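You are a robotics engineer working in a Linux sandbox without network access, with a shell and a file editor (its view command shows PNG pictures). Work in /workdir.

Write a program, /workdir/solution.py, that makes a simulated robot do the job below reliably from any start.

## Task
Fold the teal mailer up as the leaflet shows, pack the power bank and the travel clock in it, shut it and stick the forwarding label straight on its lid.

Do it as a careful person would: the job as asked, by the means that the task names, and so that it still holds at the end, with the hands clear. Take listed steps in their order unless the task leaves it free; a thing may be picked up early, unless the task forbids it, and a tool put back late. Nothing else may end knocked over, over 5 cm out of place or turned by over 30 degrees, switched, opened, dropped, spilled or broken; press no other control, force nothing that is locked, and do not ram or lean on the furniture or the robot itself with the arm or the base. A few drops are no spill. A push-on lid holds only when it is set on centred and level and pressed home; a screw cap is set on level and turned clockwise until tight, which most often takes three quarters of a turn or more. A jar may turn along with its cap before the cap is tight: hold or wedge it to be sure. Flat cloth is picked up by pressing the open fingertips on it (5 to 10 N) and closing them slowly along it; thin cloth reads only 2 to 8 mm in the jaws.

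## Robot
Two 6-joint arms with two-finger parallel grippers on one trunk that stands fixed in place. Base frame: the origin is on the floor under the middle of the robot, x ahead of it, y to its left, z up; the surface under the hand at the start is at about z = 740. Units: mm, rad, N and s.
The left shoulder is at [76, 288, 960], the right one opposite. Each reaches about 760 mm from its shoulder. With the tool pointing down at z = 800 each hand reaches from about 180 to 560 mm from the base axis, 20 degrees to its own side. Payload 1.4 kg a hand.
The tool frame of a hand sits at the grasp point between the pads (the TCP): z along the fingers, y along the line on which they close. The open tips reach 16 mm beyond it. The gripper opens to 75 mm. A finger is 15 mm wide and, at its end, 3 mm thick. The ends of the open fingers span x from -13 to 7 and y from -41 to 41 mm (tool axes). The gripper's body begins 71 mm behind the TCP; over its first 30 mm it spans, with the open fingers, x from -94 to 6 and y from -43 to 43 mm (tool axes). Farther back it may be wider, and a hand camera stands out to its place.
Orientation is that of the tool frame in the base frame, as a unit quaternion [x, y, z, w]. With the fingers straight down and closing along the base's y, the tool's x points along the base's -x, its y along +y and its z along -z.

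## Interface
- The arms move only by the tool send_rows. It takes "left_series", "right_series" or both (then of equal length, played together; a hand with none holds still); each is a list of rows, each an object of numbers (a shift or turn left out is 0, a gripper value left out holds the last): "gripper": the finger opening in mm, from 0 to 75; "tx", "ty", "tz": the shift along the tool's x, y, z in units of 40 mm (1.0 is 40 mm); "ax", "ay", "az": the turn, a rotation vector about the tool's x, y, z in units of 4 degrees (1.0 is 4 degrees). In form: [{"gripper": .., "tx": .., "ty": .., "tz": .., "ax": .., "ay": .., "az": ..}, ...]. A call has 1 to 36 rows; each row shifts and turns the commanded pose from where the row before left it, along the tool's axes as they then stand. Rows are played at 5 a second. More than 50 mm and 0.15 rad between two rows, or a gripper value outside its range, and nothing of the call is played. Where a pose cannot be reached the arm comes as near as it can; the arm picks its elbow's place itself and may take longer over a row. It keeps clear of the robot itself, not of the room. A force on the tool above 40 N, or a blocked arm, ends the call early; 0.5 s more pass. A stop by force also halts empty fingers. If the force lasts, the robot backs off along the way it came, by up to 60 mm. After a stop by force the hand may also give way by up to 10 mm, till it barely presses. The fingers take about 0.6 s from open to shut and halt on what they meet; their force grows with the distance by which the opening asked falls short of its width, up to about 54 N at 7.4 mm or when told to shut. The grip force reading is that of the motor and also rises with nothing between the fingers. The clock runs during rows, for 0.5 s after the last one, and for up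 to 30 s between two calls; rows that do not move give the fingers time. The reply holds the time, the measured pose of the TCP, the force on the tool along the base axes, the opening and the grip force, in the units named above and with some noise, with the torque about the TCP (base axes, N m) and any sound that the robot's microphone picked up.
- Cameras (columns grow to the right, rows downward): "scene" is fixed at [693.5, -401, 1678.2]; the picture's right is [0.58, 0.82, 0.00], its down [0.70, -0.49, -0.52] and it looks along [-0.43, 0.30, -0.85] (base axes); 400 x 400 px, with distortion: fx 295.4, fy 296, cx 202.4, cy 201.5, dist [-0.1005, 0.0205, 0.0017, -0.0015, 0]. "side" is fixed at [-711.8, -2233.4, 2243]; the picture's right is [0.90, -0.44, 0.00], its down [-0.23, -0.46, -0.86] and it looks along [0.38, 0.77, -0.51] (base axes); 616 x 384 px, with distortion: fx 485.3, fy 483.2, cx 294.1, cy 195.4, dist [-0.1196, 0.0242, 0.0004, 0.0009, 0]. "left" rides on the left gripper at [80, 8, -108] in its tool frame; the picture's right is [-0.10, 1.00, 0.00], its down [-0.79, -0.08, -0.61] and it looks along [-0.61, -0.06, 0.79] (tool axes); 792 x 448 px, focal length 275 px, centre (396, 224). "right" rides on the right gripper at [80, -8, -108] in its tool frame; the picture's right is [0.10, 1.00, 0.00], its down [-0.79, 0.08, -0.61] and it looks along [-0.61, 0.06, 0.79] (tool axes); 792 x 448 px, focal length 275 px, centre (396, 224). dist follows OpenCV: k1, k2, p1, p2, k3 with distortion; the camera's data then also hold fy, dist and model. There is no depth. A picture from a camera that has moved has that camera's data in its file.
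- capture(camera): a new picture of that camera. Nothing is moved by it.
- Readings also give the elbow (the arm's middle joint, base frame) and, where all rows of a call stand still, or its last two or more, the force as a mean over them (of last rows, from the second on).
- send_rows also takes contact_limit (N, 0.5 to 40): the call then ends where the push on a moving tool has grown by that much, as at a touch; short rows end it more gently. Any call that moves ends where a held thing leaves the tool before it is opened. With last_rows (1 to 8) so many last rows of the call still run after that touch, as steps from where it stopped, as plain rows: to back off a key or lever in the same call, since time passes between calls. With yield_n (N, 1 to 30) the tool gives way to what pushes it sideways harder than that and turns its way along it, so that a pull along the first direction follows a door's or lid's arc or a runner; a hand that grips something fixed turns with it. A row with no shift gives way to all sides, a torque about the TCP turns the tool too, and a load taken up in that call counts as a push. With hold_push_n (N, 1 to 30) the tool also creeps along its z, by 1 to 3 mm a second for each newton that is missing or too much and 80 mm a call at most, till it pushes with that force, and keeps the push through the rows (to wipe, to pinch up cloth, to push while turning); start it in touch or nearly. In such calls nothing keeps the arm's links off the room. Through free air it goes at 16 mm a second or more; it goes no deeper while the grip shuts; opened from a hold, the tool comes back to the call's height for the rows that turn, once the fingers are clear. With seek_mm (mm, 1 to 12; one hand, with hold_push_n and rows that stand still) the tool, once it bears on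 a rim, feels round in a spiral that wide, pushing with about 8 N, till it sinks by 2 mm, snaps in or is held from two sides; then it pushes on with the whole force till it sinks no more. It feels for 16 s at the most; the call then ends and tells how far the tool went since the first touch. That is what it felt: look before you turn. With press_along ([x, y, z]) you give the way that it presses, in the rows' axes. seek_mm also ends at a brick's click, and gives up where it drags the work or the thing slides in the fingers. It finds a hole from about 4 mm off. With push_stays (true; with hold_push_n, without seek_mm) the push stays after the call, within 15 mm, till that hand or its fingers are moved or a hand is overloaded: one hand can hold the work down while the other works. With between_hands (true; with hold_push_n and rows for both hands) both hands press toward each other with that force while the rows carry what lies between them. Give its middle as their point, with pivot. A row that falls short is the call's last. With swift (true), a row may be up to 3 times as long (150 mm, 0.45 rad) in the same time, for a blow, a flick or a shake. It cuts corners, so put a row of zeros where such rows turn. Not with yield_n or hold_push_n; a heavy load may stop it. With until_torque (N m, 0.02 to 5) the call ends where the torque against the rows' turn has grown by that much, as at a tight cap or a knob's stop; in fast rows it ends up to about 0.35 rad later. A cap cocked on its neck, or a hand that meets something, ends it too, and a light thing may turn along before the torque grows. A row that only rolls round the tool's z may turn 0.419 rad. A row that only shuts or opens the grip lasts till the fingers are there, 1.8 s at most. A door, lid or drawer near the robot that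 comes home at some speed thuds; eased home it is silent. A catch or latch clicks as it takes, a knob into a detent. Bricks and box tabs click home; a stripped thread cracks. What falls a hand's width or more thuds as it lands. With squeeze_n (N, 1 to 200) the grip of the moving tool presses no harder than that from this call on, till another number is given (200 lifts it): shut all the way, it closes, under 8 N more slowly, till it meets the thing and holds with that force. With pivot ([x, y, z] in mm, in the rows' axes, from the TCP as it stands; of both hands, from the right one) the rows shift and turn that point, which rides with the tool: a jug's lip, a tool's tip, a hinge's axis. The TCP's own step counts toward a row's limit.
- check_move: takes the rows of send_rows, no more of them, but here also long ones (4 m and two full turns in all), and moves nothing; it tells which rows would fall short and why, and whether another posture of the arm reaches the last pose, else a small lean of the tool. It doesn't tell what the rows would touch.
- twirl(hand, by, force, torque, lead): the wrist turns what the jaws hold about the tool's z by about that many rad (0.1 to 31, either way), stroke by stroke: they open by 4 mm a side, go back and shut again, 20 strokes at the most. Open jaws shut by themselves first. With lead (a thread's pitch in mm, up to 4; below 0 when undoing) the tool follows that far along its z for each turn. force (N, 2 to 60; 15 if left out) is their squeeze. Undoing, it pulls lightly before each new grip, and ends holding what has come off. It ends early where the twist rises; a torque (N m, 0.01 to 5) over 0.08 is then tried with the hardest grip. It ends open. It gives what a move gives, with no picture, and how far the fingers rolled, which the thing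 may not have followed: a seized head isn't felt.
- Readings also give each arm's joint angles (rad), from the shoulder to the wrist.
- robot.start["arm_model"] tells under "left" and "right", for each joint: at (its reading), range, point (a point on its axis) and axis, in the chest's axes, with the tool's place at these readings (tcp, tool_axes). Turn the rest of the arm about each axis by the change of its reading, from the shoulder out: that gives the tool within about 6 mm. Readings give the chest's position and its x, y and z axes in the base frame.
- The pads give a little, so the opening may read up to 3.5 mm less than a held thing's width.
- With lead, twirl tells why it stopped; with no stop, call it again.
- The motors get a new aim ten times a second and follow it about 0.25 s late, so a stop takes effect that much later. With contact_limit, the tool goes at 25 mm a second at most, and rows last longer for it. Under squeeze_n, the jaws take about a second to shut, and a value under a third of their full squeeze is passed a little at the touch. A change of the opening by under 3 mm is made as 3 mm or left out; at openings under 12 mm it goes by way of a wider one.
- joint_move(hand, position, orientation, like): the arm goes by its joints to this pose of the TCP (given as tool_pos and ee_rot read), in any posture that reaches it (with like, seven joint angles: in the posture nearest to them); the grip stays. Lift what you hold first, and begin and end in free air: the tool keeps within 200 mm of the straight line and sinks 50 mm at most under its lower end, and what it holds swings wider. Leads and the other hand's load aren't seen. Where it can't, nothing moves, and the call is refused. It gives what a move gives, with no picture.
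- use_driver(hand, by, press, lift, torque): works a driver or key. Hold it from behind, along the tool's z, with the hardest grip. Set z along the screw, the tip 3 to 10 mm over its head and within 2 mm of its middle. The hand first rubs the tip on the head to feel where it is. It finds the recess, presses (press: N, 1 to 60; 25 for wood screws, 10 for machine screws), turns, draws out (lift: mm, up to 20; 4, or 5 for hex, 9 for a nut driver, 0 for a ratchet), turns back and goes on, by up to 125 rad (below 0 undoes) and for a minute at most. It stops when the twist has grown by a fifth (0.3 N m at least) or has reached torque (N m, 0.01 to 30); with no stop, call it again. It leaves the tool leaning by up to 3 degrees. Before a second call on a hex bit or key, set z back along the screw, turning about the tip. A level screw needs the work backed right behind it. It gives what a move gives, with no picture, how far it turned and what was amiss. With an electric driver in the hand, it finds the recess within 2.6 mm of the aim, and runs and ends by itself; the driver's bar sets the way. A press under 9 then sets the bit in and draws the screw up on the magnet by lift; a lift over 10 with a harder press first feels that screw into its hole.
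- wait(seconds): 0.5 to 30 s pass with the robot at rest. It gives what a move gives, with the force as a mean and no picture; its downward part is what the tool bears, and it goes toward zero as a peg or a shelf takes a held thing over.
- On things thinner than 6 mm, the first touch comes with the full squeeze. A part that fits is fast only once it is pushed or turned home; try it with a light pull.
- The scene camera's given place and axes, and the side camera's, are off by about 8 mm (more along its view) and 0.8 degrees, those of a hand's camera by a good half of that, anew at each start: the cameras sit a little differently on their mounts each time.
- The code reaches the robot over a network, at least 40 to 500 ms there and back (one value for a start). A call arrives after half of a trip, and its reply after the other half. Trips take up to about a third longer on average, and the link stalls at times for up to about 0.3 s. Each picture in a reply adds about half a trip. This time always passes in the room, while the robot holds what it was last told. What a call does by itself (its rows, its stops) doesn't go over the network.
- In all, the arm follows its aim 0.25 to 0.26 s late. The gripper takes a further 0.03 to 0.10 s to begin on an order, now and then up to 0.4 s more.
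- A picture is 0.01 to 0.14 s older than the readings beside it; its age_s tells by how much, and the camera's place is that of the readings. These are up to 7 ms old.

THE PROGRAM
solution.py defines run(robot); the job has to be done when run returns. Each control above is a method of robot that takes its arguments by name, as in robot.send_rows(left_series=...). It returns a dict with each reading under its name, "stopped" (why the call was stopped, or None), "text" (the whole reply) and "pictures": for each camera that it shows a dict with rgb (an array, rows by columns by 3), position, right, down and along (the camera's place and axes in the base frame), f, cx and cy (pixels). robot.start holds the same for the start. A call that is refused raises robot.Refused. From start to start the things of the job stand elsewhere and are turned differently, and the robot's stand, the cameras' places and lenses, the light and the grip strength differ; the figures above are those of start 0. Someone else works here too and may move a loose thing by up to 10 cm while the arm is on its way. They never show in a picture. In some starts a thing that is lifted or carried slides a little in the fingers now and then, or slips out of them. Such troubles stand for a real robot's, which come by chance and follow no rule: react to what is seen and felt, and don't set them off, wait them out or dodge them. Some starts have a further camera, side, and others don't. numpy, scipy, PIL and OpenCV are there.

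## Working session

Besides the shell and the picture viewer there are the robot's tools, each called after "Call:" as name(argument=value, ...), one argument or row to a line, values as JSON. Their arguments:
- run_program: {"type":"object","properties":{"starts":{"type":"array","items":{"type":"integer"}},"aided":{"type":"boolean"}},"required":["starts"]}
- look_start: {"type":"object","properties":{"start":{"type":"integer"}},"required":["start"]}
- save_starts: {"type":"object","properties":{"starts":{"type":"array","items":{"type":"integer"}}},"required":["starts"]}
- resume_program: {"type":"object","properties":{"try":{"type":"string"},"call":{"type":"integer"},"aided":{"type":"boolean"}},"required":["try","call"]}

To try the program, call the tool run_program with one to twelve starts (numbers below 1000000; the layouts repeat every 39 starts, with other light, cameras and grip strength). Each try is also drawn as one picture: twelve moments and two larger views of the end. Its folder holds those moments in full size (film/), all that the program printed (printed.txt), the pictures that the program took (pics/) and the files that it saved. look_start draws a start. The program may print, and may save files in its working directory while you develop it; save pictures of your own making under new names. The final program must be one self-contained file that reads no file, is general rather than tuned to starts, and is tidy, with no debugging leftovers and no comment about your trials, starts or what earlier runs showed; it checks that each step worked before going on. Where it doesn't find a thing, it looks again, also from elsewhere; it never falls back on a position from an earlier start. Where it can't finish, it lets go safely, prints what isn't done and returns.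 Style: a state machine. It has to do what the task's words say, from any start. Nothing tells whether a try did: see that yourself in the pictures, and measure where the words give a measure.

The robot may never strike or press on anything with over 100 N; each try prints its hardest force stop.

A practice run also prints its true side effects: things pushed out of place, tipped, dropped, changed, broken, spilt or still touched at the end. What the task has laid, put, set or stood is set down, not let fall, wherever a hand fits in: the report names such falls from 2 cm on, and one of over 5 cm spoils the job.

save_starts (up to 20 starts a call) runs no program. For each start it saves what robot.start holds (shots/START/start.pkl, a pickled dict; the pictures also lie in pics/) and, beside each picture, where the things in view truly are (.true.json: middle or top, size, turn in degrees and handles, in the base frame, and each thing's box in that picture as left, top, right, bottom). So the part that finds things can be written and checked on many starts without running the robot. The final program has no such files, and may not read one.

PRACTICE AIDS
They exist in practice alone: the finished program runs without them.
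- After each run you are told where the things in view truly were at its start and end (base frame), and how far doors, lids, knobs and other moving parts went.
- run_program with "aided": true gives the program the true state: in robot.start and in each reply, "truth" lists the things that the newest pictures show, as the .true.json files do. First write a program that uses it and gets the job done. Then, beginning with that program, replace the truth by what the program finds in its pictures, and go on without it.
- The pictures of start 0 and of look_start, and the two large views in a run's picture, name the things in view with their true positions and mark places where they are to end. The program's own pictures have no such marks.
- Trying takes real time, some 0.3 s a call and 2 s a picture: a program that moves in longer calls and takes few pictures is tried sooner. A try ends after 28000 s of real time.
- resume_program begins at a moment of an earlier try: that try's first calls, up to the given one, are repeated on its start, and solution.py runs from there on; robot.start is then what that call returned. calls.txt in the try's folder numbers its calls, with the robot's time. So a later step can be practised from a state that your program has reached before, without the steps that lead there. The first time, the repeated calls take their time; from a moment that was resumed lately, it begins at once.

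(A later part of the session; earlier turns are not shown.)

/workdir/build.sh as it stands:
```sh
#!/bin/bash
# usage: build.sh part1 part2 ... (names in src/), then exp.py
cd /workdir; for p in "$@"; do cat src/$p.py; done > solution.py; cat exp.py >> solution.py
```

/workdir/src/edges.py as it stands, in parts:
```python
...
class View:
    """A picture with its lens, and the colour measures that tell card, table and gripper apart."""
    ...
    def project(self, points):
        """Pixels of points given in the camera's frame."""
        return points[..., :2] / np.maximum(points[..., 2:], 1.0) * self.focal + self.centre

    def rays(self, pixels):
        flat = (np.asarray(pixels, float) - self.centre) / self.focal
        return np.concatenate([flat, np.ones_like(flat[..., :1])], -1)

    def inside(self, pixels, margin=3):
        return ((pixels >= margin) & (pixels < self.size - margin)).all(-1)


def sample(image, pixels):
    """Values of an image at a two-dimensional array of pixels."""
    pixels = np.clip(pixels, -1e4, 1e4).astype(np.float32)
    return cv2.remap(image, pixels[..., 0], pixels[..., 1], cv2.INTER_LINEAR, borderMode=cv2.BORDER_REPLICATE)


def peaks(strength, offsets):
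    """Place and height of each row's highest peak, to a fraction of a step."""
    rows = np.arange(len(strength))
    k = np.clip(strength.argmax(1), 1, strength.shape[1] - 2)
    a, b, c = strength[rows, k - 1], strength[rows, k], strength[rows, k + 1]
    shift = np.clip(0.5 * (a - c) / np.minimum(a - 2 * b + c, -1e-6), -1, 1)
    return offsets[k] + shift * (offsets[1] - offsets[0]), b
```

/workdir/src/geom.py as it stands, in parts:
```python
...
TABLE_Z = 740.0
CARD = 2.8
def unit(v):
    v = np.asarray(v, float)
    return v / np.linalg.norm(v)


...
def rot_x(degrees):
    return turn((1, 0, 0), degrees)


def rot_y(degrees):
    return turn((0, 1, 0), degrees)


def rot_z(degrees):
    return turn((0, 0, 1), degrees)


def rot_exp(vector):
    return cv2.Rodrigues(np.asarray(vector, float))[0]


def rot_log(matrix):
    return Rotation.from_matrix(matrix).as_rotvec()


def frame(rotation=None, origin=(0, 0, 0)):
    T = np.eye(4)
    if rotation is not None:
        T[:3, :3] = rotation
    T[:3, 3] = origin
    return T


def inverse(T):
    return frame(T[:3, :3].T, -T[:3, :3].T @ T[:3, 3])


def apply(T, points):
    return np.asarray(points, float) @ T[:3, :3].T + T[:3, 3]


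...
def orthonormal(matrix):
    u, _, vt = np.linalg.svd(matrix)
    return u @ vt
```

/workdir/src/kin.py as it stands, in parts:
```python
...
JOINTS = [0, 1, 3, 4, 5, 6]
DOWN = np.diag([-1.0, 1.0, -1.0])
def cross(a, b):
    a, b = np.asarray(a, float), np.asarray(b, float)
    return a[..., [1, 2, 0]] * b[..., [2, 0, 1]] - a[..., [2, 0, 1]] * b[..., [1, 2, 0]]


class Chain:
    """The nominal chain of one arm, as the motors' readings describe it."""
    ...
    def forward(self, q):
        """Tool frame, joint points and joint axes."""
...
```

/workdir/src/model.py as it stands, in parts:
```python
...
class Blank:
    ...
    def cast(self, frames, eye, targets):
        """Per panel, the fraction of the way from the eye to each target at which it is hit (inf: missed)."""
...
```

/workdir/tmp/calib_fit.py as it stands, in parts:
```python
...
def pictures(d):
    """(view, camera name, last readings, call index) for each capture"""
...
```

View /workdir/tmp/a.png

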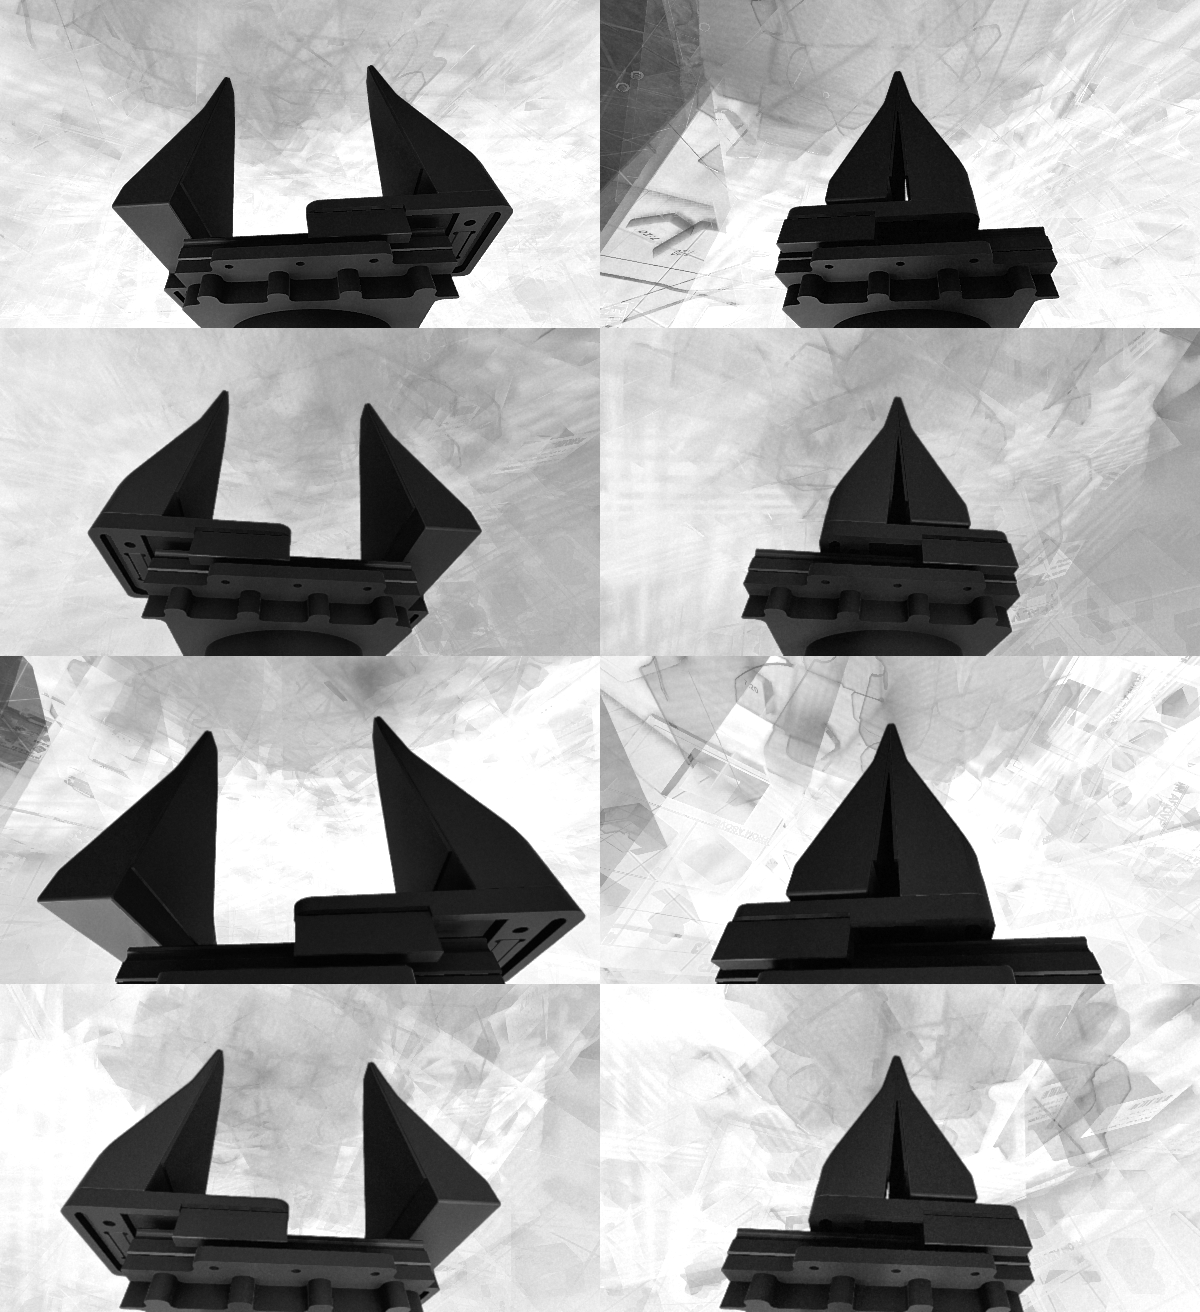

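```bash
cd /workdir; cat >> src/edges.py <<'E'


def fingertip_pixels(views):
    """The two open fingertips in a hand's pictures: the only things that stay dark in all of them."""
    liveliness = [2.0 * v.rgb.max(-1) - v.rgb.min(-1) for v in views]
    image = cv2.GaussianBlur(np.percentile(liveliness, 70, axis=0).astype(np.float32), (0, 0), 0.6)
    image = cv2.resize(image[140:260, 270:522], None, fx=4, fy=4, interpolation=cv2.INTER_LINEAR)
    tips = []
    for start in (0, 504):
        half = image[:, start:start + 504]
        dark, bright = np.percentile(half[-60:], 10), np.median(half[:160])
        count, labels, stats, _ = cv2.connectedComponentsWithStats((half < (dark + bright) / 2).astype(np.uint8))
        if count < 2:
            return None
        rows, columns = np.nonzero(labels == 1 + stats[1:, cv2.CC_STAT_AREA].argmax())
        cap = rows < rows.min() + 8
        tips.append(((columns[cap].mean() + start + 0.5) / 4 + 269.5, rows.min() / 4 + 139.5))
    return np.array(tips)
E
cd tmp; cat > t5.py <<'E'
from calib_fit import *
def mount(h):
    s=1 if h=='left' else -1
    return frame(orthonormal(np.array([[-.0975*s,.9952,0],[-.7867,-.0770*s,-.6125],[-.6095,-.06*s,.7905]]).T),[80,7.9*s,-107.8])
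O=[]
for s in range(39):
    st=pickle.load(open(f'../shots/{s}/start.pkl','rb'))
    for h in('left','right'):
        v=View(st['pictures'][h]);t=fingertip_pixels([v]);M=mount(h)
        r=v.rays(t)@M[:3,:3].T;sep=77
        a=np.linalg.lstsq(np.c_[-r[0],r[1]],[0,sep,0],rcond=None);mid=M[:3,3]+(r[0]*a[0][0]+r[1]*a[0][1])/2
        if a[1][0]<2 and 115<a[0][0]<175: O.append(mid)
O=np.array(O);print(len(O),np.median(O,0),O.mean(0),O.std(0))
Oc=(O-np.median(O,0))@mount('left')[:3,:3];print(Oc.std(0),np.sort(Oc[:,2]))
E
python3 t5.py
```

```text
54 [ 6.4 -0.6 13. ] [ 7.  -0.9 13.4] [4.3 3.3 6.1]
[3.4 2.5 7. ] [-17.1 -12.8 -11.8 -10.4 -10.4 -10.1  -7.2  -7.2  -6.9  -6.6  -6.3  -5.2  -4.9  -4.6  -4.3  -3.6  -3.2  -3.2  -2.9  -2.5  -1.9  -1.8  -1.7  -1.1  -1.    0.1   0.1   0.1   0.7   0.7   0.9   1.3   1.5
   2.1   2.2   2.2   2.3   2.6   2.8   4.8   4.9   5.3   5.4   5.5   5.7   6.8   7.5   8.    8.8   9.6   9.8  10.   13.8  20.6]
```

```bash
cd /workdir; cat >> src/kin.py <<'E'


def camera_mount(side):
    """The hand camera's nominal frame in the tool frame; side is +1 for the left hand."""
    axes = [[-0.0975 * side, 0.9952, 0], [-0.7867, -0.077 * side, -0.6125], [-0.6095, -0.06 * side, 0.7905]]
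    return frame(orthonormal(np.array(axes).T), [80, 7.9 * side, -107.8])


class ArmModel:
    """Where the tool and its camera truly are, given the motors' angles and the arm's error terms.

    The terms: base shift and tilt (6), joint zeros (6), sag per unit load (6), play (6), camera mount (6).
    """
    SIZE = 30
    MEAN = np.r_[0, 0, 0, 0, 0, 0, np.zeros(6), 0, 0.05, 0.05, 0, 0, 0, np.zeros(6), np.zeros(6)]
    SPREAD = np.r_[3, 3, 5, 0.6, 0.6, 0.3, 2.5, 1.5, 1.5, 3, 2, 2, 0.01, 0.1, 0.2, 0.5, 0.5, 0.01,
                   np.full(6, 0.1), 4, 4, 9, 0.5, 0.5, 0.5]

    def __init__(self, chain, side):
        self.chain, self.side = chain, side
        self.mount = camera_mount(side)
        self.terms = self.MEAN.copy()

    def load(self, q):
        """Gravity's torque on each joint (N m), from rough link masses."""
        T, points, axes = self.chain.forward(q)
        centres = np.r_[(points[1:5] + points[2:6]) / 2, [apply(T, (-40, 0, -100))]]
        masses = np.array([1.3, 1.0, 0.45, 0.4, 0.7])
        torque = np.zeros(6)
        for j in range(1, 6):
            lever = masses[j - 1:] @ (centres[j - 1:] - points[j])
            torque[j] = 0.00981 * (axes[j, 1] * lever[0] - axes[j, 0] * lever[1])
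        return torque - (0, 8, 5, 0, 0, 0)

    def base(self, terms):
        shoulder = self.chain.points[0]
        R = rot_exp(np.radians(terms[3:6]))
        return frame(R, shoulder + terms[:3] - R @ shoulder)

    def bend(self, terms, load, lean):
        return np.radians(terms[6:12] + terms[12:18] * load + terms[18:24] * lean)

    def tool(self, q, lean=0.0):
        return self.base(self.terms) @ self.chain.forward(q + self.bend(self.terms, self.load(q), lean))[0]

    def true_mount(self, terms):
        return self.mount @ frame(rot_exp(np.radians(terms[27:30])), terms[24:27])

    def camera(self, terms, q, load, lean):
        """The camera's frame, and its shift and turn (base axes) per unit of each term."""
        base = self.base(terms)
        T, points, axes = self.chain.forward(q + self.bend(terms, load, lean))
        C = base @ T @ self.true_mount(terms)
        points, axes = apply(base, points), axes @ base[:3, :3].T

        def turns(about, through):
            return np.radians(np.r_[cross(about, C[:3, 3] - through).T, about.T])
        joints = turns(axes, points)
        return C, np.c_[np.eye(6, 3), turns(np.eye(3), points[0]), joints, joints * load, joints * lean,
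                        np.r_[C[:3, :3], np.zeros((3, 3))], turns(C[:3, :3].T, C[:3, 3])]

    def solve(self, goal, q):
        """Motor angles that bring the tool truly to a frame, and the miss (mm)."""
        goal = inverse(self.base(self.terms)) @ goal
        bend = self.bend(self.terms, self.load(q), 0.0)
        links, miss = self.chain.solve(goal, q + bend)
        q = links - self.bend(self.terms, self.load(links - bend), 0.0)
        return q, miss + 200 * np.abs(q - np.clip(q, *self.chain.limits.T)).max()
E
cat > src/estimate.py <<'E'


# ---------------------------------------------------------------- what is believed about arms and mailer

HANDS = ('left', 'right')
SIDE = {'left': 1, 'right': -1}
TIP = np.array([6.0, 38.7, 15.0])


class Shot:
    """A hand camera's picture with the motor angles at which it was taken."""

    def __init__(self, hand, view, q, load, lean, slack=1.0):
        self.hand, self.view, self.q, self.load, self.lean, self.slack = hand, view, q, load, lean, slack
        self.camera = None


class Edges:
    """Places in one picture at which edges of the card were found."""

    def __init__(self, shot, points, owner, normal, found, weight, sought):
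        self.shot, self.points, self.owner, self.normal = shot, points, owner, normal
        self.found, self.weight, self.sought = found, weight, sought
        self.miss = np.zeros(len(points))


class Belief:
    """One Gaussian over both arms' error terms, the mailer's place and its crease angles."""
    ARM = {'left': slice(0, ArmModel.SIZE), 'right': slice(ArmModel.SIZE, 2 * ArmModel.SIZE)}
    PLACE = slice(2 * ArmModel.SIZE, 2 * ArmModel.SIZE + 6)
    SHAPE = slice(PLACE.stop, PLACE.stop + BLANK.count)
    SIZE = SHAPE.stop
    WOBBLE = np.array([0.7, 0.7, 0.7, 0.2, 0.2, 0.2])

    def __init__(self, models):
        self.models = models
        self.mean = np.r_[ArmModel.MEAN, ArmModel.MEAN, 400, 0, TABLE_Z + CARD / 2, 0, 0, -90, np.zeros(BLANK.count)]
        self.cov = np.diag(np.r_[ArmModel.SPREAD, ArmModel.SPREAD, 30, 30, 0.05, 0.02, 0.02, 8,
                                 np.full(BLANK.count, 0.02)] ** 2)

    def box(self, mean=None):
        place = (self.mean if mean is None else mean)[self.PLACE]
        return frame(rot_z(place[5]) @ rot_exp(np.radians([place[3], place[4], 0])), place[:3])

    @property
    def shape(self):
        return self.mean[self.SHAPE]

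    def angle(self, name):
        return self.shape[BLANK.index[name]]

    def doubt(self, name):
        i = self.SHAPE.start + BLANK.index[name]
        return np.sqrt(self.cov[i, i])

    def reset(self, i, value, spread):
        self.cov[i, :] = self.cov[:, i] = 0
        self.cov[i, i], self.mean[i] = spread ** 2, value

    def expect(self, name, angle, spread):
        self.reset(self.SHAPE.start + BLANK.index[name], angle, spread)

    def put(self, x, y, yaw, shift, twist):
        for k, value, spread in ((0, x, shift), (1, y, shift), (5, yaw, twist)):
            self.reset(self.PLACE.start + k, value, spread)

    def loosen(self, shift, twist):
        for k, spread in ((0, shift), (1, shift), (5, twist)):
            self.cov[self.PLACE.start + k, self.PLACE.start + k] += spread ** 2

    def publish(self):
        for hand in HANDS:
            self.models[hand].terms = self.mean[self.ARM[hand]].copy()

    def see_fingertips(self, hand, view, pixels):
        """Fix the camera's place on the hand from where it sees the open fingertips."""
        model, part = self.models[hand], self.ARM[hand]
        tips = np.array([TIP * (1, -1, 1), TIP])

        def pixels_at(terms):
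            return view.project(apply(inverse(model.true_mount(terms)), tips)).ravel()
        mean = self.mean.copy()
        for _ in range(4):
            now = pixels_at(mean[part])
            H = np.zeros((4, self.SIZE))
            for k in range(24, 30):
                H[:, part.start + k] = (pixels_at(mean[part] + 0.01 * np.eye(ArmModel.SIZE)[k]) - now) / 0.01
            gain = self.cov @ H.T @ np.linalg.inv(H @ self.cov @ H.T + 0.3 ** 2 * np.eye(4))
            mean = self.mean + gain @ (pixels.ravel() - now + H @ (mean - self.mean))
        if np.abs(pixels_at(mean[part]) - pixels.ravel()).max() > 1.5:
            return False
        self.mean, self.cov = mean, self.cov - gain @ H @ self.cov
        self.publish()
        return True

    def camera(self, shot, mean, wobble):
        C, J = self.models[shot.hand].camera(mean[self.ARM[shot.hand]], shot.q, shot.load, shot.lean)
        return frame(rot_exp(np.radians(wobble[3:])) @ C[:3, :3], C[:3, 3] + wobble[:3]), J

    def find_edges(self, shot, C, mean, reach):
        """Seek the card's outline across each edge that the camera should see, within reach pixels."""
        view, frames = shot.view, BLANK.frames(mean[self.SHAPE])
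        to_camera = inverse(C) @ self.box(mean)
        eye = inverse(to_camera)[:3, 3]
        R, t = frames[BLANK.owner, :3, :3], frames[BLANK.owner, :3, 3]
        middle, along, outward = (np.einsum('nij,nj->ni', R, v) for v in (BLANK.edge, BLANK.along, BLANK.outward))
        middle, face = middle + t, R[:, :, 2]
        sight = middle - eye
        distance = np.linalg.norm(sight, axis=1)
        across = cross(along, sight)
        across /= np.linalg.norm(across, axis=1)[:, None] + 1e-9
        across *= np.where((across * outward).sum(1) < 0, -1, 1)[:, None]
        lift = np.sign((across * face).sum(1)) * CARD / 2
        rim = middle + lift[:, None] * face
        seen = apply(to_camera, rim)
        pixels = view.project(seen)
        keep = (seen[:, 2] > 20) & view.inside(pixels, 6) & (np.abs((along * sight).sum(1)) < 0.97 * distance)
        step = (distance / view.focal[0])[:, None] * across
        hits = BLANK.cast(frames, eye, middle - 0.5 * outward)
        keep &= ~(hits < 1 - 4.0 / distance).any(0)
        for pixels_out in (2.0, 5.0):
            keep &= ~np.isfinite(BLANK.cast(frames, eye, rim + pixels_out * step)).any(0)
        chosen = np.flatnonzero(keep)
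        if len(chosen) < 5:
            return None
        pixels = pixels[chosen]
        tangent = view.project(apply(to_camera, (rim + along)[chosen])) - pixels
        normal = np.c_[tangent[:, 1], -tangent[:, 0]] / (np.linalg.norm(tangent, axis=1)[:, None] + 1e-9)
        normal *= np.sign(((view.project(apply(to_camera, (rim + step)[chosen])) - pixels) * normal).sum(1))[:, None]
        offsets = np.arange(-reach - 4, reach + 4.01, 0.5)
        line = pixels[:, None] + offsets[None, :, None] * normal[:, None]
        teal, wood, red = sample(view.teal, line), sample(view.wood, line), sample(view.red, line)
        rise = (red[:, 9:-7] - red[:, 7:-9]) * ((teal[:, :-16] > 0.12) & (wood[:, 16:] > 0.08))
        offsets = offsets[8:-8]
        shift, height = peaks(rise * np.exp(-(offsets / reach) ** 2 / 4), offsets)
        good = height > 4
        points = BLANK.edge[chosen] + lift[chosen, None] * (0, 0, 1)
        return Edges(shot, points[good], BLANK.owner[chosen][good], normal[good],
                     (pixels + shift[:, None] * normal)[good], np.ones(good.sum()), len(chosen))

    def linearise(self, edges, C, camera_jacobian, mean):
        """Pixel misses of the found edges, and their change with the state and with the picture's wobble."""
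        view, box = edges.shot.view, self.box(mean)
        frames = box @ BLANK.frames(mean[self.SHAPE])
        world = np.einsum('nij,nj->ni', frames[edges.owner, :3, :3], edges.points) + frames[edges.owner, :3, 3]
        seen = apply(inverse(C), world)
        seen[:, 2] = np.maximum(seen[:, 2], 5.0)
        edges.miss = ((edges.found - view.project(seen)) * edges.normal).sum(1)
        scaled = edges.normal * view.focal / seen[:, 2:]
        pull = np.c_[scaled, -(scaled * seen[:, :2]).sum(1) / seen[:, 2]] @ C[:3, :3].T
        by_camera = -np.c_[pull, cross(world - C[:3, 3], pull)]
        J = np.zeros((len(world), self.SIZE))
        J[:, self.ARM[edges.shot.hand]] = by_camera @ camera_jacobian
        box_axes = np.c_[box[:3, :2], (0, 0, 1)]
        J[:, self.PLACE] = np.c_[pull, np.radians(cross(world - box[:3, 3], pull) @ box_axes)]
        axes = np.einsum('kij,kj->ki', frames[:, :3, :3], BLANK.axis)
        pivots = np.einsum('kij,kj->ki', frames[:, :3, :3], BLANK.pivot) + frames[:, :3, 3]
        swing = cross(world, pull) @ axes.T - pull @ cross(axes, pivots).T
        J[:, self.SHAPE] = np.radians(swing) * BLANK.carries[:, edges.owner].T
        J[:, self.SHAPE.start] = 0
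        return J, by_camera * np.r_[1, 1, 1, np.radians([1, 1, 1])]

    def fit(self, shots, reaches=(14, 9, 6, 4, 3), start=None):
        """Fit the pictures. Gives the mean, covariance and edges; the belief itself is left as it is."""
        size = self.SIZE + 6 * len(shots)
        prior = np.r_[self.mean, np.zeros(size - self.SIZE)]
        knowledge = np.zeros((size, size))
        knowledge[:self.SIZE, :self.SIZE] = np.linalg.inv(self.cov)
        wobbles = [slice(self.SIZE + 6 * i, self.SIZE + 6 * i + 6) for i in range(len(shots))]
        for shot, part in zip(shots, wobbles):
            knowledge[part, part] = np.diag((shot.slack * self.WOBBLE) ** -2)
        x = prior.copy()
        if start is not None:
            x[:self.SIZE] = start
        for reach in reaches:
            found = [self.find_edges(shot, self.camera(shot, x, x[part])[0], x, reach)
                     for shot, part in zip(shots, wobbles)]
            for _ in range(3):
                H, g = knowledge.copy(), knowledge @ (prior - x)
                for shot, part, edges in zip(shots, wobbles, found):
                    shot.camera, camera_jacobian = self.camera(shot, x, x[part])
                    if edges is None or not len(edges.points):
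                        continue
                    J = np.zeros((len(edges.points), size))
                    J[:, :self.SIZE], J[:, part] = self.linearise(edges, shot.camera, camera_jacobian, x)
                    noise = 0.3 * reach
                    weight = edges.weight / noise ** 2 / (1 + (edges.miss / noise) ** 2)
                    H += J.T @ (J * weight[:, None])
                    g += J.T @ (edges.miss * weight)
                x = x + np.linalg.solve(H, g)
        return x[:self.SIZE], np.linalg.inv(H)[:self.SIZE, :self.SIZE], [e for e in found if e is not None]

    def adopt(self, mean, cov):
        self.mean, self.cov = mean.copy(), (cov + cov.T) / 2
        self.publish()
E
cat > src/motion.py <<'E'


# ---------------------------------------------------------------- moving the arms

def blend(A, B, t, point=(0, 0, 0)):
    """A frame part way from A to B; the given tool point goes in a straight line."""
    R = A[:3, :3] @ rot_exp(t * rot_log(A[:3, :3].T @ B[:3, :3]))
    return frame(R, (1 - t) * apply(A, point) + t * apply(B, point) - R @ point)


def apart(A, B, point=(0, 0, 0)):
    """Distance (mm) and angle (degrees) between two frames."""
    angle = np.degrees(np.linalg.norm(rot_log(A[:3, :3].T @ B[:3, :3])))
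    return np.linalg.norm(apply(A, point) - apply(B, point)), angle


def densify(start, goals, step, angle=5.0, point=(0, 0, 0)):
    """Frames, one a row, that lead from start through the goals."""
    path = []
    for goal in goals:
        distance, twist = apart(start, goal, point)
        count = max(1, int(np.ceil(max(distance / step, twist / angle) - 1e-6)))
        path += [blend(start, goal, (i + 1) / count, point) for i in range(count)]
        start = goal
    return path


class Unreachable(Exception):
    pass


class Arm:
    """One arm: its readings, the pose last commanded, and rows that make up for the joints' friction."""
    FRICTION = np.radians([0.33, 1.1, 0.65, 0.45, 0.62, 0.45])

    def __init__(self, hand, start):
        self.hand, self.side = hand, SIDE[hand]
        chest = frame(orthonormal(np.array(start['chest axes']).T), start['chest position'])
        self.chain = Chain(start['arm_model'][hand], chest)
        self.model = ArmModel(self.chain, self.side)
        self.friction, self.bias = self.FRICTION.copy(), np.zeros(6)
        self.read(start)
        self.resync()
        self.opening = 75.0 if self.width > 70 else self.width

    def read(self, reply):
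        self.stated = frame(Rotation.from_quat(reply[self.hand + '_ee_rot']).as_matrix(), reply[self.hand + '_tool_pos'])
        self.q = self.chain.solve(self.stated, np.array(reply[self.hand + '_joint angles'])[JOINTS])[0]
        self.width = reply[self.hand + '_grip_width']
        self.force = np.array(reply[self.hand + '_contact_force'])

    def resync(self):
        self.command, self.q_command = self.stated.copy(), self.q.copy()

    @property
    def lean(self):
        """Which way each joint is being urged, from -1 to 1."""
        return np.clip((self.q_command - self.q - self.bias) / self.friction, -1, 1)

    @property
    def tool(self):
        return self.model.tool(self.q, self.lean)

    def joint_path(self, frames, q=None):
        q, path = self.q if q is None else q, []
        for T in frames:
            q, miss = self.model.solve(T, q)
            if miss > 1.0:
                raise Unreachable(f'the {self.hand} hand cannot reach {np.round(T[:3, 3])}')
            path.append(q)
        return path

    def commands(self, path):
        """Joint commands that lead each joint by its friction along a path of wanted angles."""
        lead, last, out = self.lean * self.friction, self.q, []
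        for q in path:
            lead = np.clip(lead + 12 * (q - last), -self.friction, self.friction)
            out.append(np.clip(q + lead + self.bias, *(self.chain.limits + (0.004, -0.004)).T))
            last = q
        return out

    def rows(self, commands, openings):
        rows = []
        for q, opening in zip(commands, openings):
            T = self.chain.forward(q)[0]
            step = inverse(self.command) @ T
            values = np.r_[step[:3, 3] / 40, np.degrees(rot_log(step[:3, :3])) / 4]
            rows.append(dict(zip(('tx', 'ty', 'tz', 'ax', 'ay', 'az'), map(float, values))))
            if opening is not None:
                rows[-1]['gripper'] = self.opening = float(opening)
            self.command, self.q_command = T, q
        return rows

    def even(self, commands):
        """The same commands with steps put in wherever one would be too long for a row."""
        out, last = [], self.q_command
        for q in commands:
            distance, angle = apart(self.chain.forward(last)[0], self.chain.forward(q)[0])
            count = int(np.ceil(max(distance / 46, angle / 8.0, 1e-6)))
            out += [last + (q - last) * (i + 1) / count for i in range(count)]
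            last = q
        return out


class Rig:
    """Both arms and the robot that plays their rows."""

    def __init__(self, robot):
        self.robot, self.reply = robot, robot.start
        self.arms = {hand: Arm(hand, robot.start) for hand in HANDS}
        self.sounds = ''

    def read(self, reply):
        self.reply = reply
        for arm in self.arms.values():
            arm.read(reply)

    def play(self, commands, openings=None, rest=0, **options):
        """Play joint commands (per hand). Returns False if the robot stopped or fell short."""
        commands = {hand: self.arms[hand].even(list(c)) or [self.arms[hand].q_command] for hand, c in commands.items()}
        length = max(len(c) for c in commands.values()) + rest
        commands = {hand: c + [c[-1]] * (length - len(c)) for hand, c in commands.items()}
        for first in range(0, length, 36):
            series = {}
            for hand, c in commands.items():
                part = c[first:first + 36]
                series[hand + '_series'] = self.arms[hand].rows(part, [(openings or {}).get(hand)] * len(part))
            self.read(self.robot.send_rows(**series, **options))
            if self.reply['stopped'] or 'short by' in self.reply['text']:
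                for hand in commands:
                    self.arms[hand].resync()
                return False
        return True

    def follow(self, hand, frames, opening=None, rest=0, **options):
        arm = self.arms[hand]
        return self.play({hand: arm.commands(arm.joint_path(frames))}, {hand: opening}, rest, **options)

    def move(self, hand, goals, step=30.0, angle=6.0, point=(0, 0, 0), **options):
        goals = goals if isinstance(goals, list) else [goals]
        return self.follow(hand, densify(self.arms[hand].tool, goals, step, angle, point), **options)

    def shot(self, hand, slack=1.0):
        arm = self.arms[hand]
        view = View(self.robot.capture(camera=hand)['pictures'][hand])
        q = arm.chain.solve(view.stated @ inverse(arm.model.mount), arm.q)[0]
        return Shot(hand, view, q, arm.model.load(q), arm.lean, slack)
E
cat > src/dev.py <<'E'


import pickle, time, sys, os
np.set_printoptions(precision=1, suppress=True, linewidth=200)

class Log:
    def __init__(s, robot):
        s.robot = robot; s.start = robot.start; s.Refused = robot.Refused; s.n = 0; s.truth = {}
        s.f = open('log.pkl', 'wb'); s.dump('start', {}, robot.start)
    def dump(s, name, kw, r):
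        r = dict(r); r['pictures'] = {c: {k: v for k, v in p.items() if k != 'rgb'} for c, p in r.get('pictures', {}).items()}
        s.now = {t['name']: t for t in r.get('truth', [])}; s.truth.update(s.now)
        pickle.dump((s.n, name, kw, r, time.time()), s.f); s.f.flush()
        for l in r.get('text', '').split('\n'):
            if 'short' in l or 'stopped' in l or 'sound' in l or 'hear' in l or 'click' in l: print('   !!', s.n, l)
    def __getattr__(s, name):
        def call(**kw):
            s.n += 1
            r = getattr(s.robot, name)(**kw); s.dump(name, kw, r); return r
        return call

SHORT = {'teal mailer ' + k: v for k, v in {'front wall': 'front', 'back wall': 'back', 'lid': 'lid', 'tuck flap': 'tuck', **{f'{a} {b}': c + d for a, d in (('left', 'L'), ('right', 'R')) for b, c in (('front ear', 'front_ear'), ('back ear', 'back_ear'), ('lid wing', 'wing'), ('outer wall', 'outer'), ('wall top', 'top'), ('inner wall', 'inner'))}}.items()}
def true_angles(log): return {SHORT[n]: t['now'] for n, t in log.now.items() if n in SHORT}
def show_truth(log, tag=''):
    m = log.now.get('teal mailer', {})
    print('   T', log.n, tag, m.get('centre'), m.get('yaw'), m.get('tilt'), ' '.join(f'{k}={v:.0f}' for k, v in sorted(true_angles(log).items()) if abs(v) > 0.5))
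E
cat > exp.py <<'E'
def run(robot):
    robot = Log(robot); rig = Rig(robot); rng = np.random.default_rng(1)
    m = robot.truth['teal mailer']; c = np.array(m['centre'])
    home = {'left': [230, 330, 960], 'right': [230, -330, 960]}
    for h in home: rig.move(h, frame(DOWN, home[h]))
    rec = []
    for h, sg in (('left', 1), ('right', -1)):
        arm = rig.arms[h]; n = 0
        while n < 24:
            p = c + [rng.uniform(-130, 100), sg*rng.uniform(-40, 200), 0]; p[2] = rng.uniform(800, 900)
            R = rot_z(-sg*rng.uniform(-40, 110)) @ rot_y(rng.uniform(-30, 25)) @ rot_x(rng.uniform(-35, 35)) @ DOWN
            cam = p + R @ [80, 0, -108]; v = R @ unit([-.45, 0, .89])
            hit = cam + v*(740-cam[2])/v[2]
            if v[2] > -0.4 or np.linalg.norm(hit-c) > 130 or p[0] < 280 or (p[2] < 860 and p[1] > 170): continue
            try: path = np.array(arm.joint_path(densify(arm.tool, [frame(R, p)], 30, 6)))
            except Unreachable: continue
            if np.minimum(path-arm.chain.limits[:, 0], arm.chain.limits[:, 1]-path)[2:].min(initial=1) < .12 or path[:, 2].min() < .6: continue
            T = frame(R, p)
            rig.move(h, T, rest=3, opening=40 if n % 4 == 3 else 75); rec.append((h, 'big', path[-1], arm.q, arm.q_command))
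            e = [apart(arm.tool, T)[0]]
            for k in range(3):
                if k == 1: T = frame(R, p + rng.normal(size=3) * 4)
                q0 = arm.q; qd = arm.joint_path([T])[0]
                rig.follow(h, [T], rest=3); rec.append((h, k, qd, arm.q, arm.q_command)); e.append(apart(arm.tool, T)[0])
            print(h, np.array(e))
            rec.append((h, 'shot', rig.shot(h).lean)); n += 1
        rig.move(h, [frame(None, [0, 0, 20]) @ arm.tool, frame(DOWN, home[h])])
    pickle.dump(rec, open('rec.pkl', 'wb'))
E
./build.sh geom kin model edges estimate motion dev
```

```text
(no output)
```

Call:
run_program(
  starts=[28,24],
  aided=true,
)

```text
start 28: the program ran to its end; ended at 463 s after 244 calls; force stops 0; side effects: none; picture: runs/007_start28/film.png
truly, at the start (base frame, mm): teal mailer middle [448.0, -4.0, 741.0], turned -83.0 degrees; power bank middle [649.0, -199.0, 748.0], turned -128.0 degrees; teal mailer inside top [452.0, -3.0, 743.0], turned -83.0 degrees; travel clock middle [608.0, -341.0, 749.0], turned 82.0 degrees; forwarding label middle [481.0, 314.0, 815.0], turned -80.0 degrees; teal mailer left front ear middle [349.0, 95.0, 741.0], turned to -0.0 degrees (shut 90.0, open 0.0); teal mailer front wall middle [361.0, -14.0, 741.0], turned to 0.0 degrees (shut 90.0, open 0.0); teal mailer left outer wall middle [434.0, 115.0, 741.0], turned to -0.0 degrees (shut 90.0, open 0.0); teal mailer left wall top middle [430.0, 150.0, 741.0], turned to -0.0 degrees (shut 90.0, open 0.0); teal mailer left inner wall middle [426.0, 184.0, 741.0], turned to 0.0 degrees (shut 90.0, open 0.0); teal mailer right front ear middle [375.0, -123.0, 741.0], turned to -0.0 degrees (shut 90.0, open 0.0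); teal mailer left back ear middle [521.0, 116.0, 741.0], turned to 0.0 degrees (shut 90.0, open 0.0); teal mailer right outer wall middle [462.0, -123.0, 741.0], turned to -0.0 degrees (shut 90.0, open 0.0); teal mailer back wall middle [536.0, 7.0, 741.0], turned to -0.0 degrees (shut 90.0, open 0.0); teal mailer right wall top middle [466.0, -157.0, 741.0], turned to -0.0 degrees (shut 90.0, open 0.0); teal mailer right inner wall middle [470.0, -191.0, 741.0], turned to 0.0 degrees (shut 90.0, open 0.0)
truly, at the end (base frame, mm): teal mailer middle [448.0, -4.0, 741.0], turned -83.0 degrees; power bank middle [649.0, -199.0, 748.0], turned -128.0 degrees; teal mailer inside top [452.0, -3.0, 743.0], turned -83.0 degrees; travel clock middle [608.0, -341.0, 749.0], turned 82.0 degrees; forwarding label middle [481.0, 314.0, 815.0], turned -80.0 degrees; teal mailer left inner wall middle [426.0, 184.0, 741.0], turned to 0.0 degrees (shut 90.0, open 0.0); teal mailer right front ear middle [375.0, -123.0, 741.0], turned to -0.0 degrees (shut 90.0, open 0.0); teal mailer left front ear middle [349.0, 95.0, 741.0], turned to -0.0 degrees (shut 90.0, open 0.0); teal mailer left wall top middle [430.0, 150.0, 741.0], turned to -0.0 degrees (shut 90.0, open 0.0); teal mailer right inner wall middle [470.0, -191.0, 741.0], turned to 0.0 degrees (shut 90.0, open 0.0); label feeder middle [528.0, 323.0, 777.0], turned -80.0 degrees; teal mailer right wall top middle [466.0, -157.0, 741.0], turned to -0.0 degrees (shut 90.0, open 0.0); teal mailer left outer wall middle [434.0, 115.0, 741.0], turned to -0.0 degrees (shut 90.0, open 0.0); teal mailer right outer wall middle [462.0, -123.0, 741.0], turned to -0.0 degrees (shut 90.0, open 0.0); teal mailer front wall middle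 [361.0, -14.0, 741.0], turned to 0.0 degrees (shut 90.0, open 0.0); teal mailer left back ear middle [521.0, 116.0, 741.0], turned to 0.0 degrees (shut 90.0, open 0.0)
truly, parts that move: teal mailer left front ear turns from 90 (shut) to 0 (open) degrees: -0 at the start, -0 to -0 on the way, -0 at the end; teal mailer front wall turns from 90 (shut) to 0 (open) degrees: 0 at the start, 0 to 0 on the way, 0 at the end; teal mailer left outer wall turns from 90 (shut) to 0 (open) degrees: -0 at the start, -0 to -0 on the way, -0 at the end; teal mailer left wall top turns from 90 (shut) to 0 (open) degrees: -0 at the start, -0 to -0 on the way, -0 at the end; teal mailer left inner wall turns from 90 (shut) to 0 (open) degrees: 0 at the start, 0 to 0 on the way, 0 at the end; teal mailer right front ear turns from 90 (shut) to 0 (open) degrees: -0 at the start, -0 to -0 on the way, -0 at the end; teal mailer left back ear turns from 90 (shut) to 0 (open) degrees: 0 at the start, 0 to 0 on the way, 0 at the end; teal mailer right outer wall turns from 90 (shut) to 0 (open) degrees: -0 at the start, -0 to -0 on the way, -0 at the end
left [4.1 3.1 1.5 0.9]
left [2.1 1.7 2.4 3.5]
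left [1.3 1.2 1.3 1.4]
left [3.4 3.4 0.5 1.6]
left [0.7 0.6 5.8 5.8]
left [6.2 5.8 5.2 4.9]
left [3.3 0.3 1.9 1.9]
left [5.4 4.8 3.4 3. ]
left [2.6 2.5 1.8 2.1]
left [2.5 0.6 0.7 0.5]
left [4.3 3.1 4.9 4. ]
left [2.9 1.5 2.1 1.9]
left [4.3 3.8 4.9 4.1]
left [1.3 1.5 1.4 2.1]
left [6.  3.7 6.7 4.7]
left [0.9 0.4 1.2 0.7]
left [4.7 2.3 2.  2.3]
left [2.2 2.3 2.  2.6]
left [10.8  6.   4.3  3.7]
left [5.1 4.7 2.7 2.6]
left [3.7 2.6 3.  2. ]
left [1.9 1.7 4.1 3.7]
left [1.8 1.4 3.7 3.2]
left [3.4 2.1 1.9 1.8]
right [4.  2.7 2.7 2.3]
right [1.8 1.2 2.  1. ]
right [2.3 2.1 2.5 2.5]
right [1.2 1.7 0.8 2.1]
right [4.8 3.8 2.3 0.7]
right [3.2 2.3 1.6 1.6]
right [4.2 3.  4.1 3.6]
right [2.3 1.8 2.6 1.6]
right [1.7 3.  1.5 1.1]
right [1.4 1.4 1.  0.6]
right [3.6 1.9 1.8 3.3]
right [2.9 1.7 3.7 0.5]
right [1.9 0.6 2.4 2.2]
right [4.1 2.5 1.7 1.6]
right [2.1 1.6 1.5 0.8]
right [7.4 7.3 7.1 5.8]
right [3.3 3.1 2.  0.9]
right [1.6 3.7 4.1 7.1]
right [2.3 2.3 3.3 2.9]
right [1.5 1.2 1.5 2.1]
right [4.1 3.5 2.8 2.8]
right [2.8 3.5 6.8 3.8]
right [2.9 2.  2.1 1.2]
right [0.4 2.  2.4 1.2]

start 24: the program ran to its end; ended at 494 s after 244 calls; force stops 0; side effects: none; picture: runs/007_start24/film.png
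truly, at the start (base frame, mm): teal mailer middle [384.0, -31.0, 741.0], turned -106.0 degrees; power bank middle [515.0, -336.0, 748.0], turned -32.0 degrees; teal mailer inside top [388.0, -32.0, 743.0], turned -106.0 degrees; travel clock middle [399.0, -296.0, 749.0], turned 58.0 degrees; forwarding label middle [595.0, 299.0, 815.0], turned -96.0 degrees; teal mailer right wall top middle [340.0, -179.0, 741.0], turned to -0.0 degrees (shut 90.0, open 0.0); teal mailer right inner wall middle [330.0, -212.0, 741.0], turned to 0.0 degrees (shut 90.0, open 0.0); teal mailer left front ear middle [332.0, 99.0, 741.0], turned to -0.0 degrees (shut 90.0, open 0.0); teal mailer right outer wall middle [350.0, -146.0, 741.0], turned to -0.0 degrees (shut 90.0, open 0.0); teal mailer front wall middle [300.0, -6.0, 741.0], turned to 0.0 degrees (shut 90.0, open 0.0); teal mailer left outer wall middle [418.0, 84.0, 741.0], turned to -0.0 degrees (shut 90.0, open 0.0); teal mailer right back ear middle [436.0, -161.0, 741.0], turned to -0.0 degrees (shut 90.0, open 0.0); teal mailer right front ear middle [270.0, -112.0, 741.0], turned to -0.0 degrees (shut 90.0, open 0.0); teal mailer left wall top middle [428.0, 118.0, 741.0], turned to -0.0 degrees (shut 90.0, open 0.0); teal mailer left inner wall middle [437.0, 151.0, 741.0], turned to 0.0 degrees (shut 90.0, open 0.0); teal mailer left back ear middle [498.0, 50.0, 741.0], turned to 0.0 degrees (shut 90.0, open 0.0)
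truly, at the end (base frame, mm): teal mailer middle [384.0, -31.0, 741.0], turned -106.0 degrees; power bank middle [515.0, -336.0, 748.0], turned -32.0 degrees; teal mailer inside top [388.0, -32.0, 743.0], turned -106.0 degrees; travel clock middle [399.0, -296.0, 749.0], turned 58.0 degrees; forwarding label middle [595.0, 299.0, 815.0], turned -96.0 degrees; teal mailer right inner wall middle [330.0, -212.0, 741.0], turned to 0.0 degrees (shut 90.0, open 0.0); teal mailer right wall top middle [340.0, -179.0, 741.0], turned to -0.0 degrees (shut 90.0, open 0.0); teal mailer right outer wall middle [350.0, -146.0, 741.0], turned to -0.0 degrees (shut 90.0, open 0.0); teal mailer right front ear middle [270.0, -112.0, 741.0], turned to -0.0 degrees (shut 90.0, open 0.0); teal mailer left front ear middle [332.0, 99.0, 741.0], turned to -0.0 degrees (shut 90.0, open 0.0); teal mailer right back ear middle [436.0, -161.0, 741.0], turned to -0.0 degrees (shut 90.0, open 0.0); teal mailer left inner wall middle [437.0, 151.0, 741.0], turned to 0.0 degrees (shut 90.0, open 0.0); teal mailer left wall top middle [428.0, 118.0, 741.0], turned to -0.0 degrees (shut 90.0, open 0.0); teal mailer left outer wall middle [418.0, 84.0, 741.0], turned to -0.0 degrees (shut 90.0, open 0.0); teal mailer right lid wing middle [523.0, -176.0, 741.0], turned to 0.0 degrees (shut 90.0, open 0.0); teal mailer front wall middle [300.0, -6.0, 741.0], turned to 0.0 degrees (shut 90.0, open 0.0)
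truly, parts that move: teal mailer right wall top turns from 90 (shut) to 0 (open) degrees: -0 at the start, -0 to -0 on the way, -0 at the end; teal mailer right inner wall turns from 90 (shut) to 0 (open) degrees: 0 at the start, 0 to 0 on the way, 0 at the end; teal mailer left front ear turns from 90 (shut) to 0 (open) degrees: -0 at the start, -0 to -0 on the way, -0 at the end; teal mailer right outer wall turns from 90 (shut) to 0 (open) degrees: -0 at the start, -0 to -0 on the way, -0 at the end; teal mailer front wall turns from 90 (shut) to 0 (open) degrees: 0 at the start, 0 to 0 on the way, 0 at the end; teal mailer left outer wall turns from 90 (shut) to 0 (open) degrees: -0 at the start, -0 to -0 on the way, -0 at the end; teal mailer right back ear turns from 90 (shut) to 0 (open) degrees: -0 at the start, -0 to -0 on the way, -0 at the end; teal mailer right front ear turns from 90 (shut) to 0 (open) degrees: -0 at the start, -0 to -0 on the way, -0 at the end
left [5.4 1.1 1.6 0.6]
left [0.9 0.6 3.6 3. ]
left [4.6 4.4 1.8 1.6]
left [2.3 1.9 2.  2.6]
left [1.5 2.6 2.3 1.4]
left [2.1 1.  1.  1.6]
left [3.6 1.7 1.5 1.5]
left [3.9 3.8 3.1 2.3]
left [5.9 5.8 6.4 5.9]
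left [6.9 6.7 1.8 2.4]
left [1.  0.9 2.7 1.5]
left [2.6 1.2 1.6 3.3]
left [2.8 2.4 3.  3. ]
left [0.5 1.9 2.  1.5]
left [2.2 1.7 6.  5.3]
left [5.1 3.9 3.4 2.6]
left [1.  1.8 3.7 0.7]
left [3.1 3.1 4.5 0.6]
left [2.3 1.2 4.4 3.4]
left [0.5 0.5 2.6 0.7]
left [1.2 0.1 3.5 2.9]
left [1.6 0.9 2.9 1.7]
left [1.6 1.8 1.  1.3]
left [1.6 1.5 1.1 0.8]
right [8.1 5.3 3.4 2.6]
right [1.2 1.7 1.7 1.6]
right [7.7 3.  1.  0.8]
right [3.5 4.7 4.5 2.1]
right [2.5 0.9 2.5 2.8]
right [6.2 1.1 2.3 2. ]
right [2.3 1.3 1.5 1.4]
right [6.2 5.4 0.6 2. ]
right [2.4 1.4 3.5 2.5]
right [2.3 1.7 1.2 1.2]
right [3.  2.5 5.6 4.6]
right [1.9 2.8 2.  2.1]
right [1.2 1.8 1.3 1.3]
right [2.3 2.5 3.  2.4]
right [3.6 1.3 1.6 0.7]
right [3.8 4.5 1.2 0.9]
right [5.5 2.2 3.5 3.3]
right [3.  1.9 2.3 2.1]
right [4.9 4.8 3.9 3.7]
right [4.  4.1 3.  3. ]
right [2.8 2.9 2.8 2.8]
right [3.2 1.8 3.1 1.5]
right [1.  0.5 0.8 0.5]
right [4.3 0.9 4.2 3.5]
```

```bash
cd /workdir; paste runs/007_start28/printed.txt runs/007_start24/printed.txt | cut -c1-150
```

```text
left [4.1 3.1 1.5 0.9]	left [5.4 1.1 1.6 0.6]
left [2.1 1.7 2.4 3.5]	left [0.9 0.6 3.6 3. ]
left [1.3 1.2 1.3 1.4]	left [4.6 4.4 1.8 1.6]
left [3.4 3.4 0.5 1.6]	left [2.3 1.9 2.  2.6]
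left [0.7 0.6 5.8 5.8]	left [1.5 2.6 2.3 1.4]
left [6.2 5.8 5.2 4.9]	left [2.1 1.  1.  1.6]
left [3.3 0.3 1.9 1.9]	left [3.6 1.7 1.5 1.5]
left [5.4 4.8 3.4 3. ]	left [3.9 3.8 3.1 2.3]
left [2.6 2.5 1.8 2.1]	left [5.9 5.8 6.4 5.9]
left [2.5 0.6 0.7 0.5]	left [6.9 6.7 1.8 2.4]
left [4.3 3.1 4.9 4. ]	left [1.  0.9 2.7 1.5]
left [2.9 1.5 2.1 1.9]	left [2.6 1.2 1.6 3.3]
left [4.3 3.8 4.9 4.1]	left [2.8 2.4 3.  3. ]
left [1.3 1.5 1.4 2.1]	left [0.5 1.9 2.  1.5]
left [6.  3.7 6.7 4.7]	left [2.2 1.7 6.  5.3]
left [0.9 0.4 1.2 0.7]	left [5.1 3.9 3.4 2.6]
left [4.7 2.3 2.  2.3]	left [1.  1.8 3.7 0.7]
left [2.2 2.3 2.  2.6]	left [3.1 3.1 4.5 0.6]
left [10.8  6.   4.3  3.7]	left [2.3 1.2 4.4 3.4]
left [5.1 4.7 2.7 2.6]	left [0.5 0.5 2.6 0.7]
left [3.7 2.6 3.  2. ]	left [1.2 0.1 3.5 2.9]
left [1.9 1.7 4.1 3.7]	left [1.6 0.9 2.9 1.7]
left [1.8 1.4 3.7 3.2]	left [1.6 1.8 1.  1.3]
left [3.4 2.1 1.9 1.8]	left [1.6 1.5 1.1 0.8]
right [4.  2.7 2.7 2.3]	right [8.1 5.3 3.4 2.6]
right [1.8 1.2 2.  1. ]	right [1.2 1.7 1.7 1.6]
right [2.3 2.1 2.5 2.5]	right [7.7 3.  1.  0.8]
right [1.2 1.7 0.8 2.1]	right [3.5 4.7 4.5 2.1]
right [4.8 3.8 2.3 0.7]	right [2.5 0.9 2.5 2.8]
right [3.2 2.3 1.6 1.6]	right [6.2 1.1 2.3 2. ]
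right [4.2 3.  4.1 3.6]	right [2.3 1.3 1.5 1.4]
right [2.3 1.8 2.6 1.6]	right [6.2 5.4 0.6 2. ]
right [1.7 3.  1.5 1.1]	right [2.4 1.4 3.5 2.5]
right [1.4 1.4 1.  0.6]	right [2.3 1.7 1.2 1.2]
right [3.6 1.9 1.8 3.3]	right [3.  2.5 5.6 4.6]
right [2.9 1.7 3.7 0.5]	right [1.9 2.8 2.  2.1]
right [1.9 0.6 2.4 2.2]	right [1.2 1.8 1.3 1.3]
right [4.1 2.5 1.7 1.6]	right [2.3 2.5 3.  2.4]
right [2.1 1.6 1.5 0.8]	right [3.6 1.3 1.6 0.7]
right [7.4 7.3 7.1 5.8]	right [3.8 4.5 1.2 0.9]
right [3.3 3.1 2.  0.9]	right [5.5 2.2 3.5 3.3]
right [1.6 3.7 4.1 7.1]	right [3.  1.9 2.3 2.1]
right [2.3 2.3 3.3 2.9]	right [4.9 4.8 3.9 3.7]
right [1.5 1.2 1.5 2.1]	right [4.  4.1 3.  3. ]
right [4.1 3.5 2.8 2.8]	right [2.8 2.9 2.8 2.8]
right [2.8 3.5 6.8 3.8]	right [3.2 1.8 3.1 1.5]
right [2.9 2.  2.1 1.2]	right [1.  0.5 0.8 0.5]
right [0.4 2.  2.4 1.2]	right [4.3 0.9 4.2 3.5]
```

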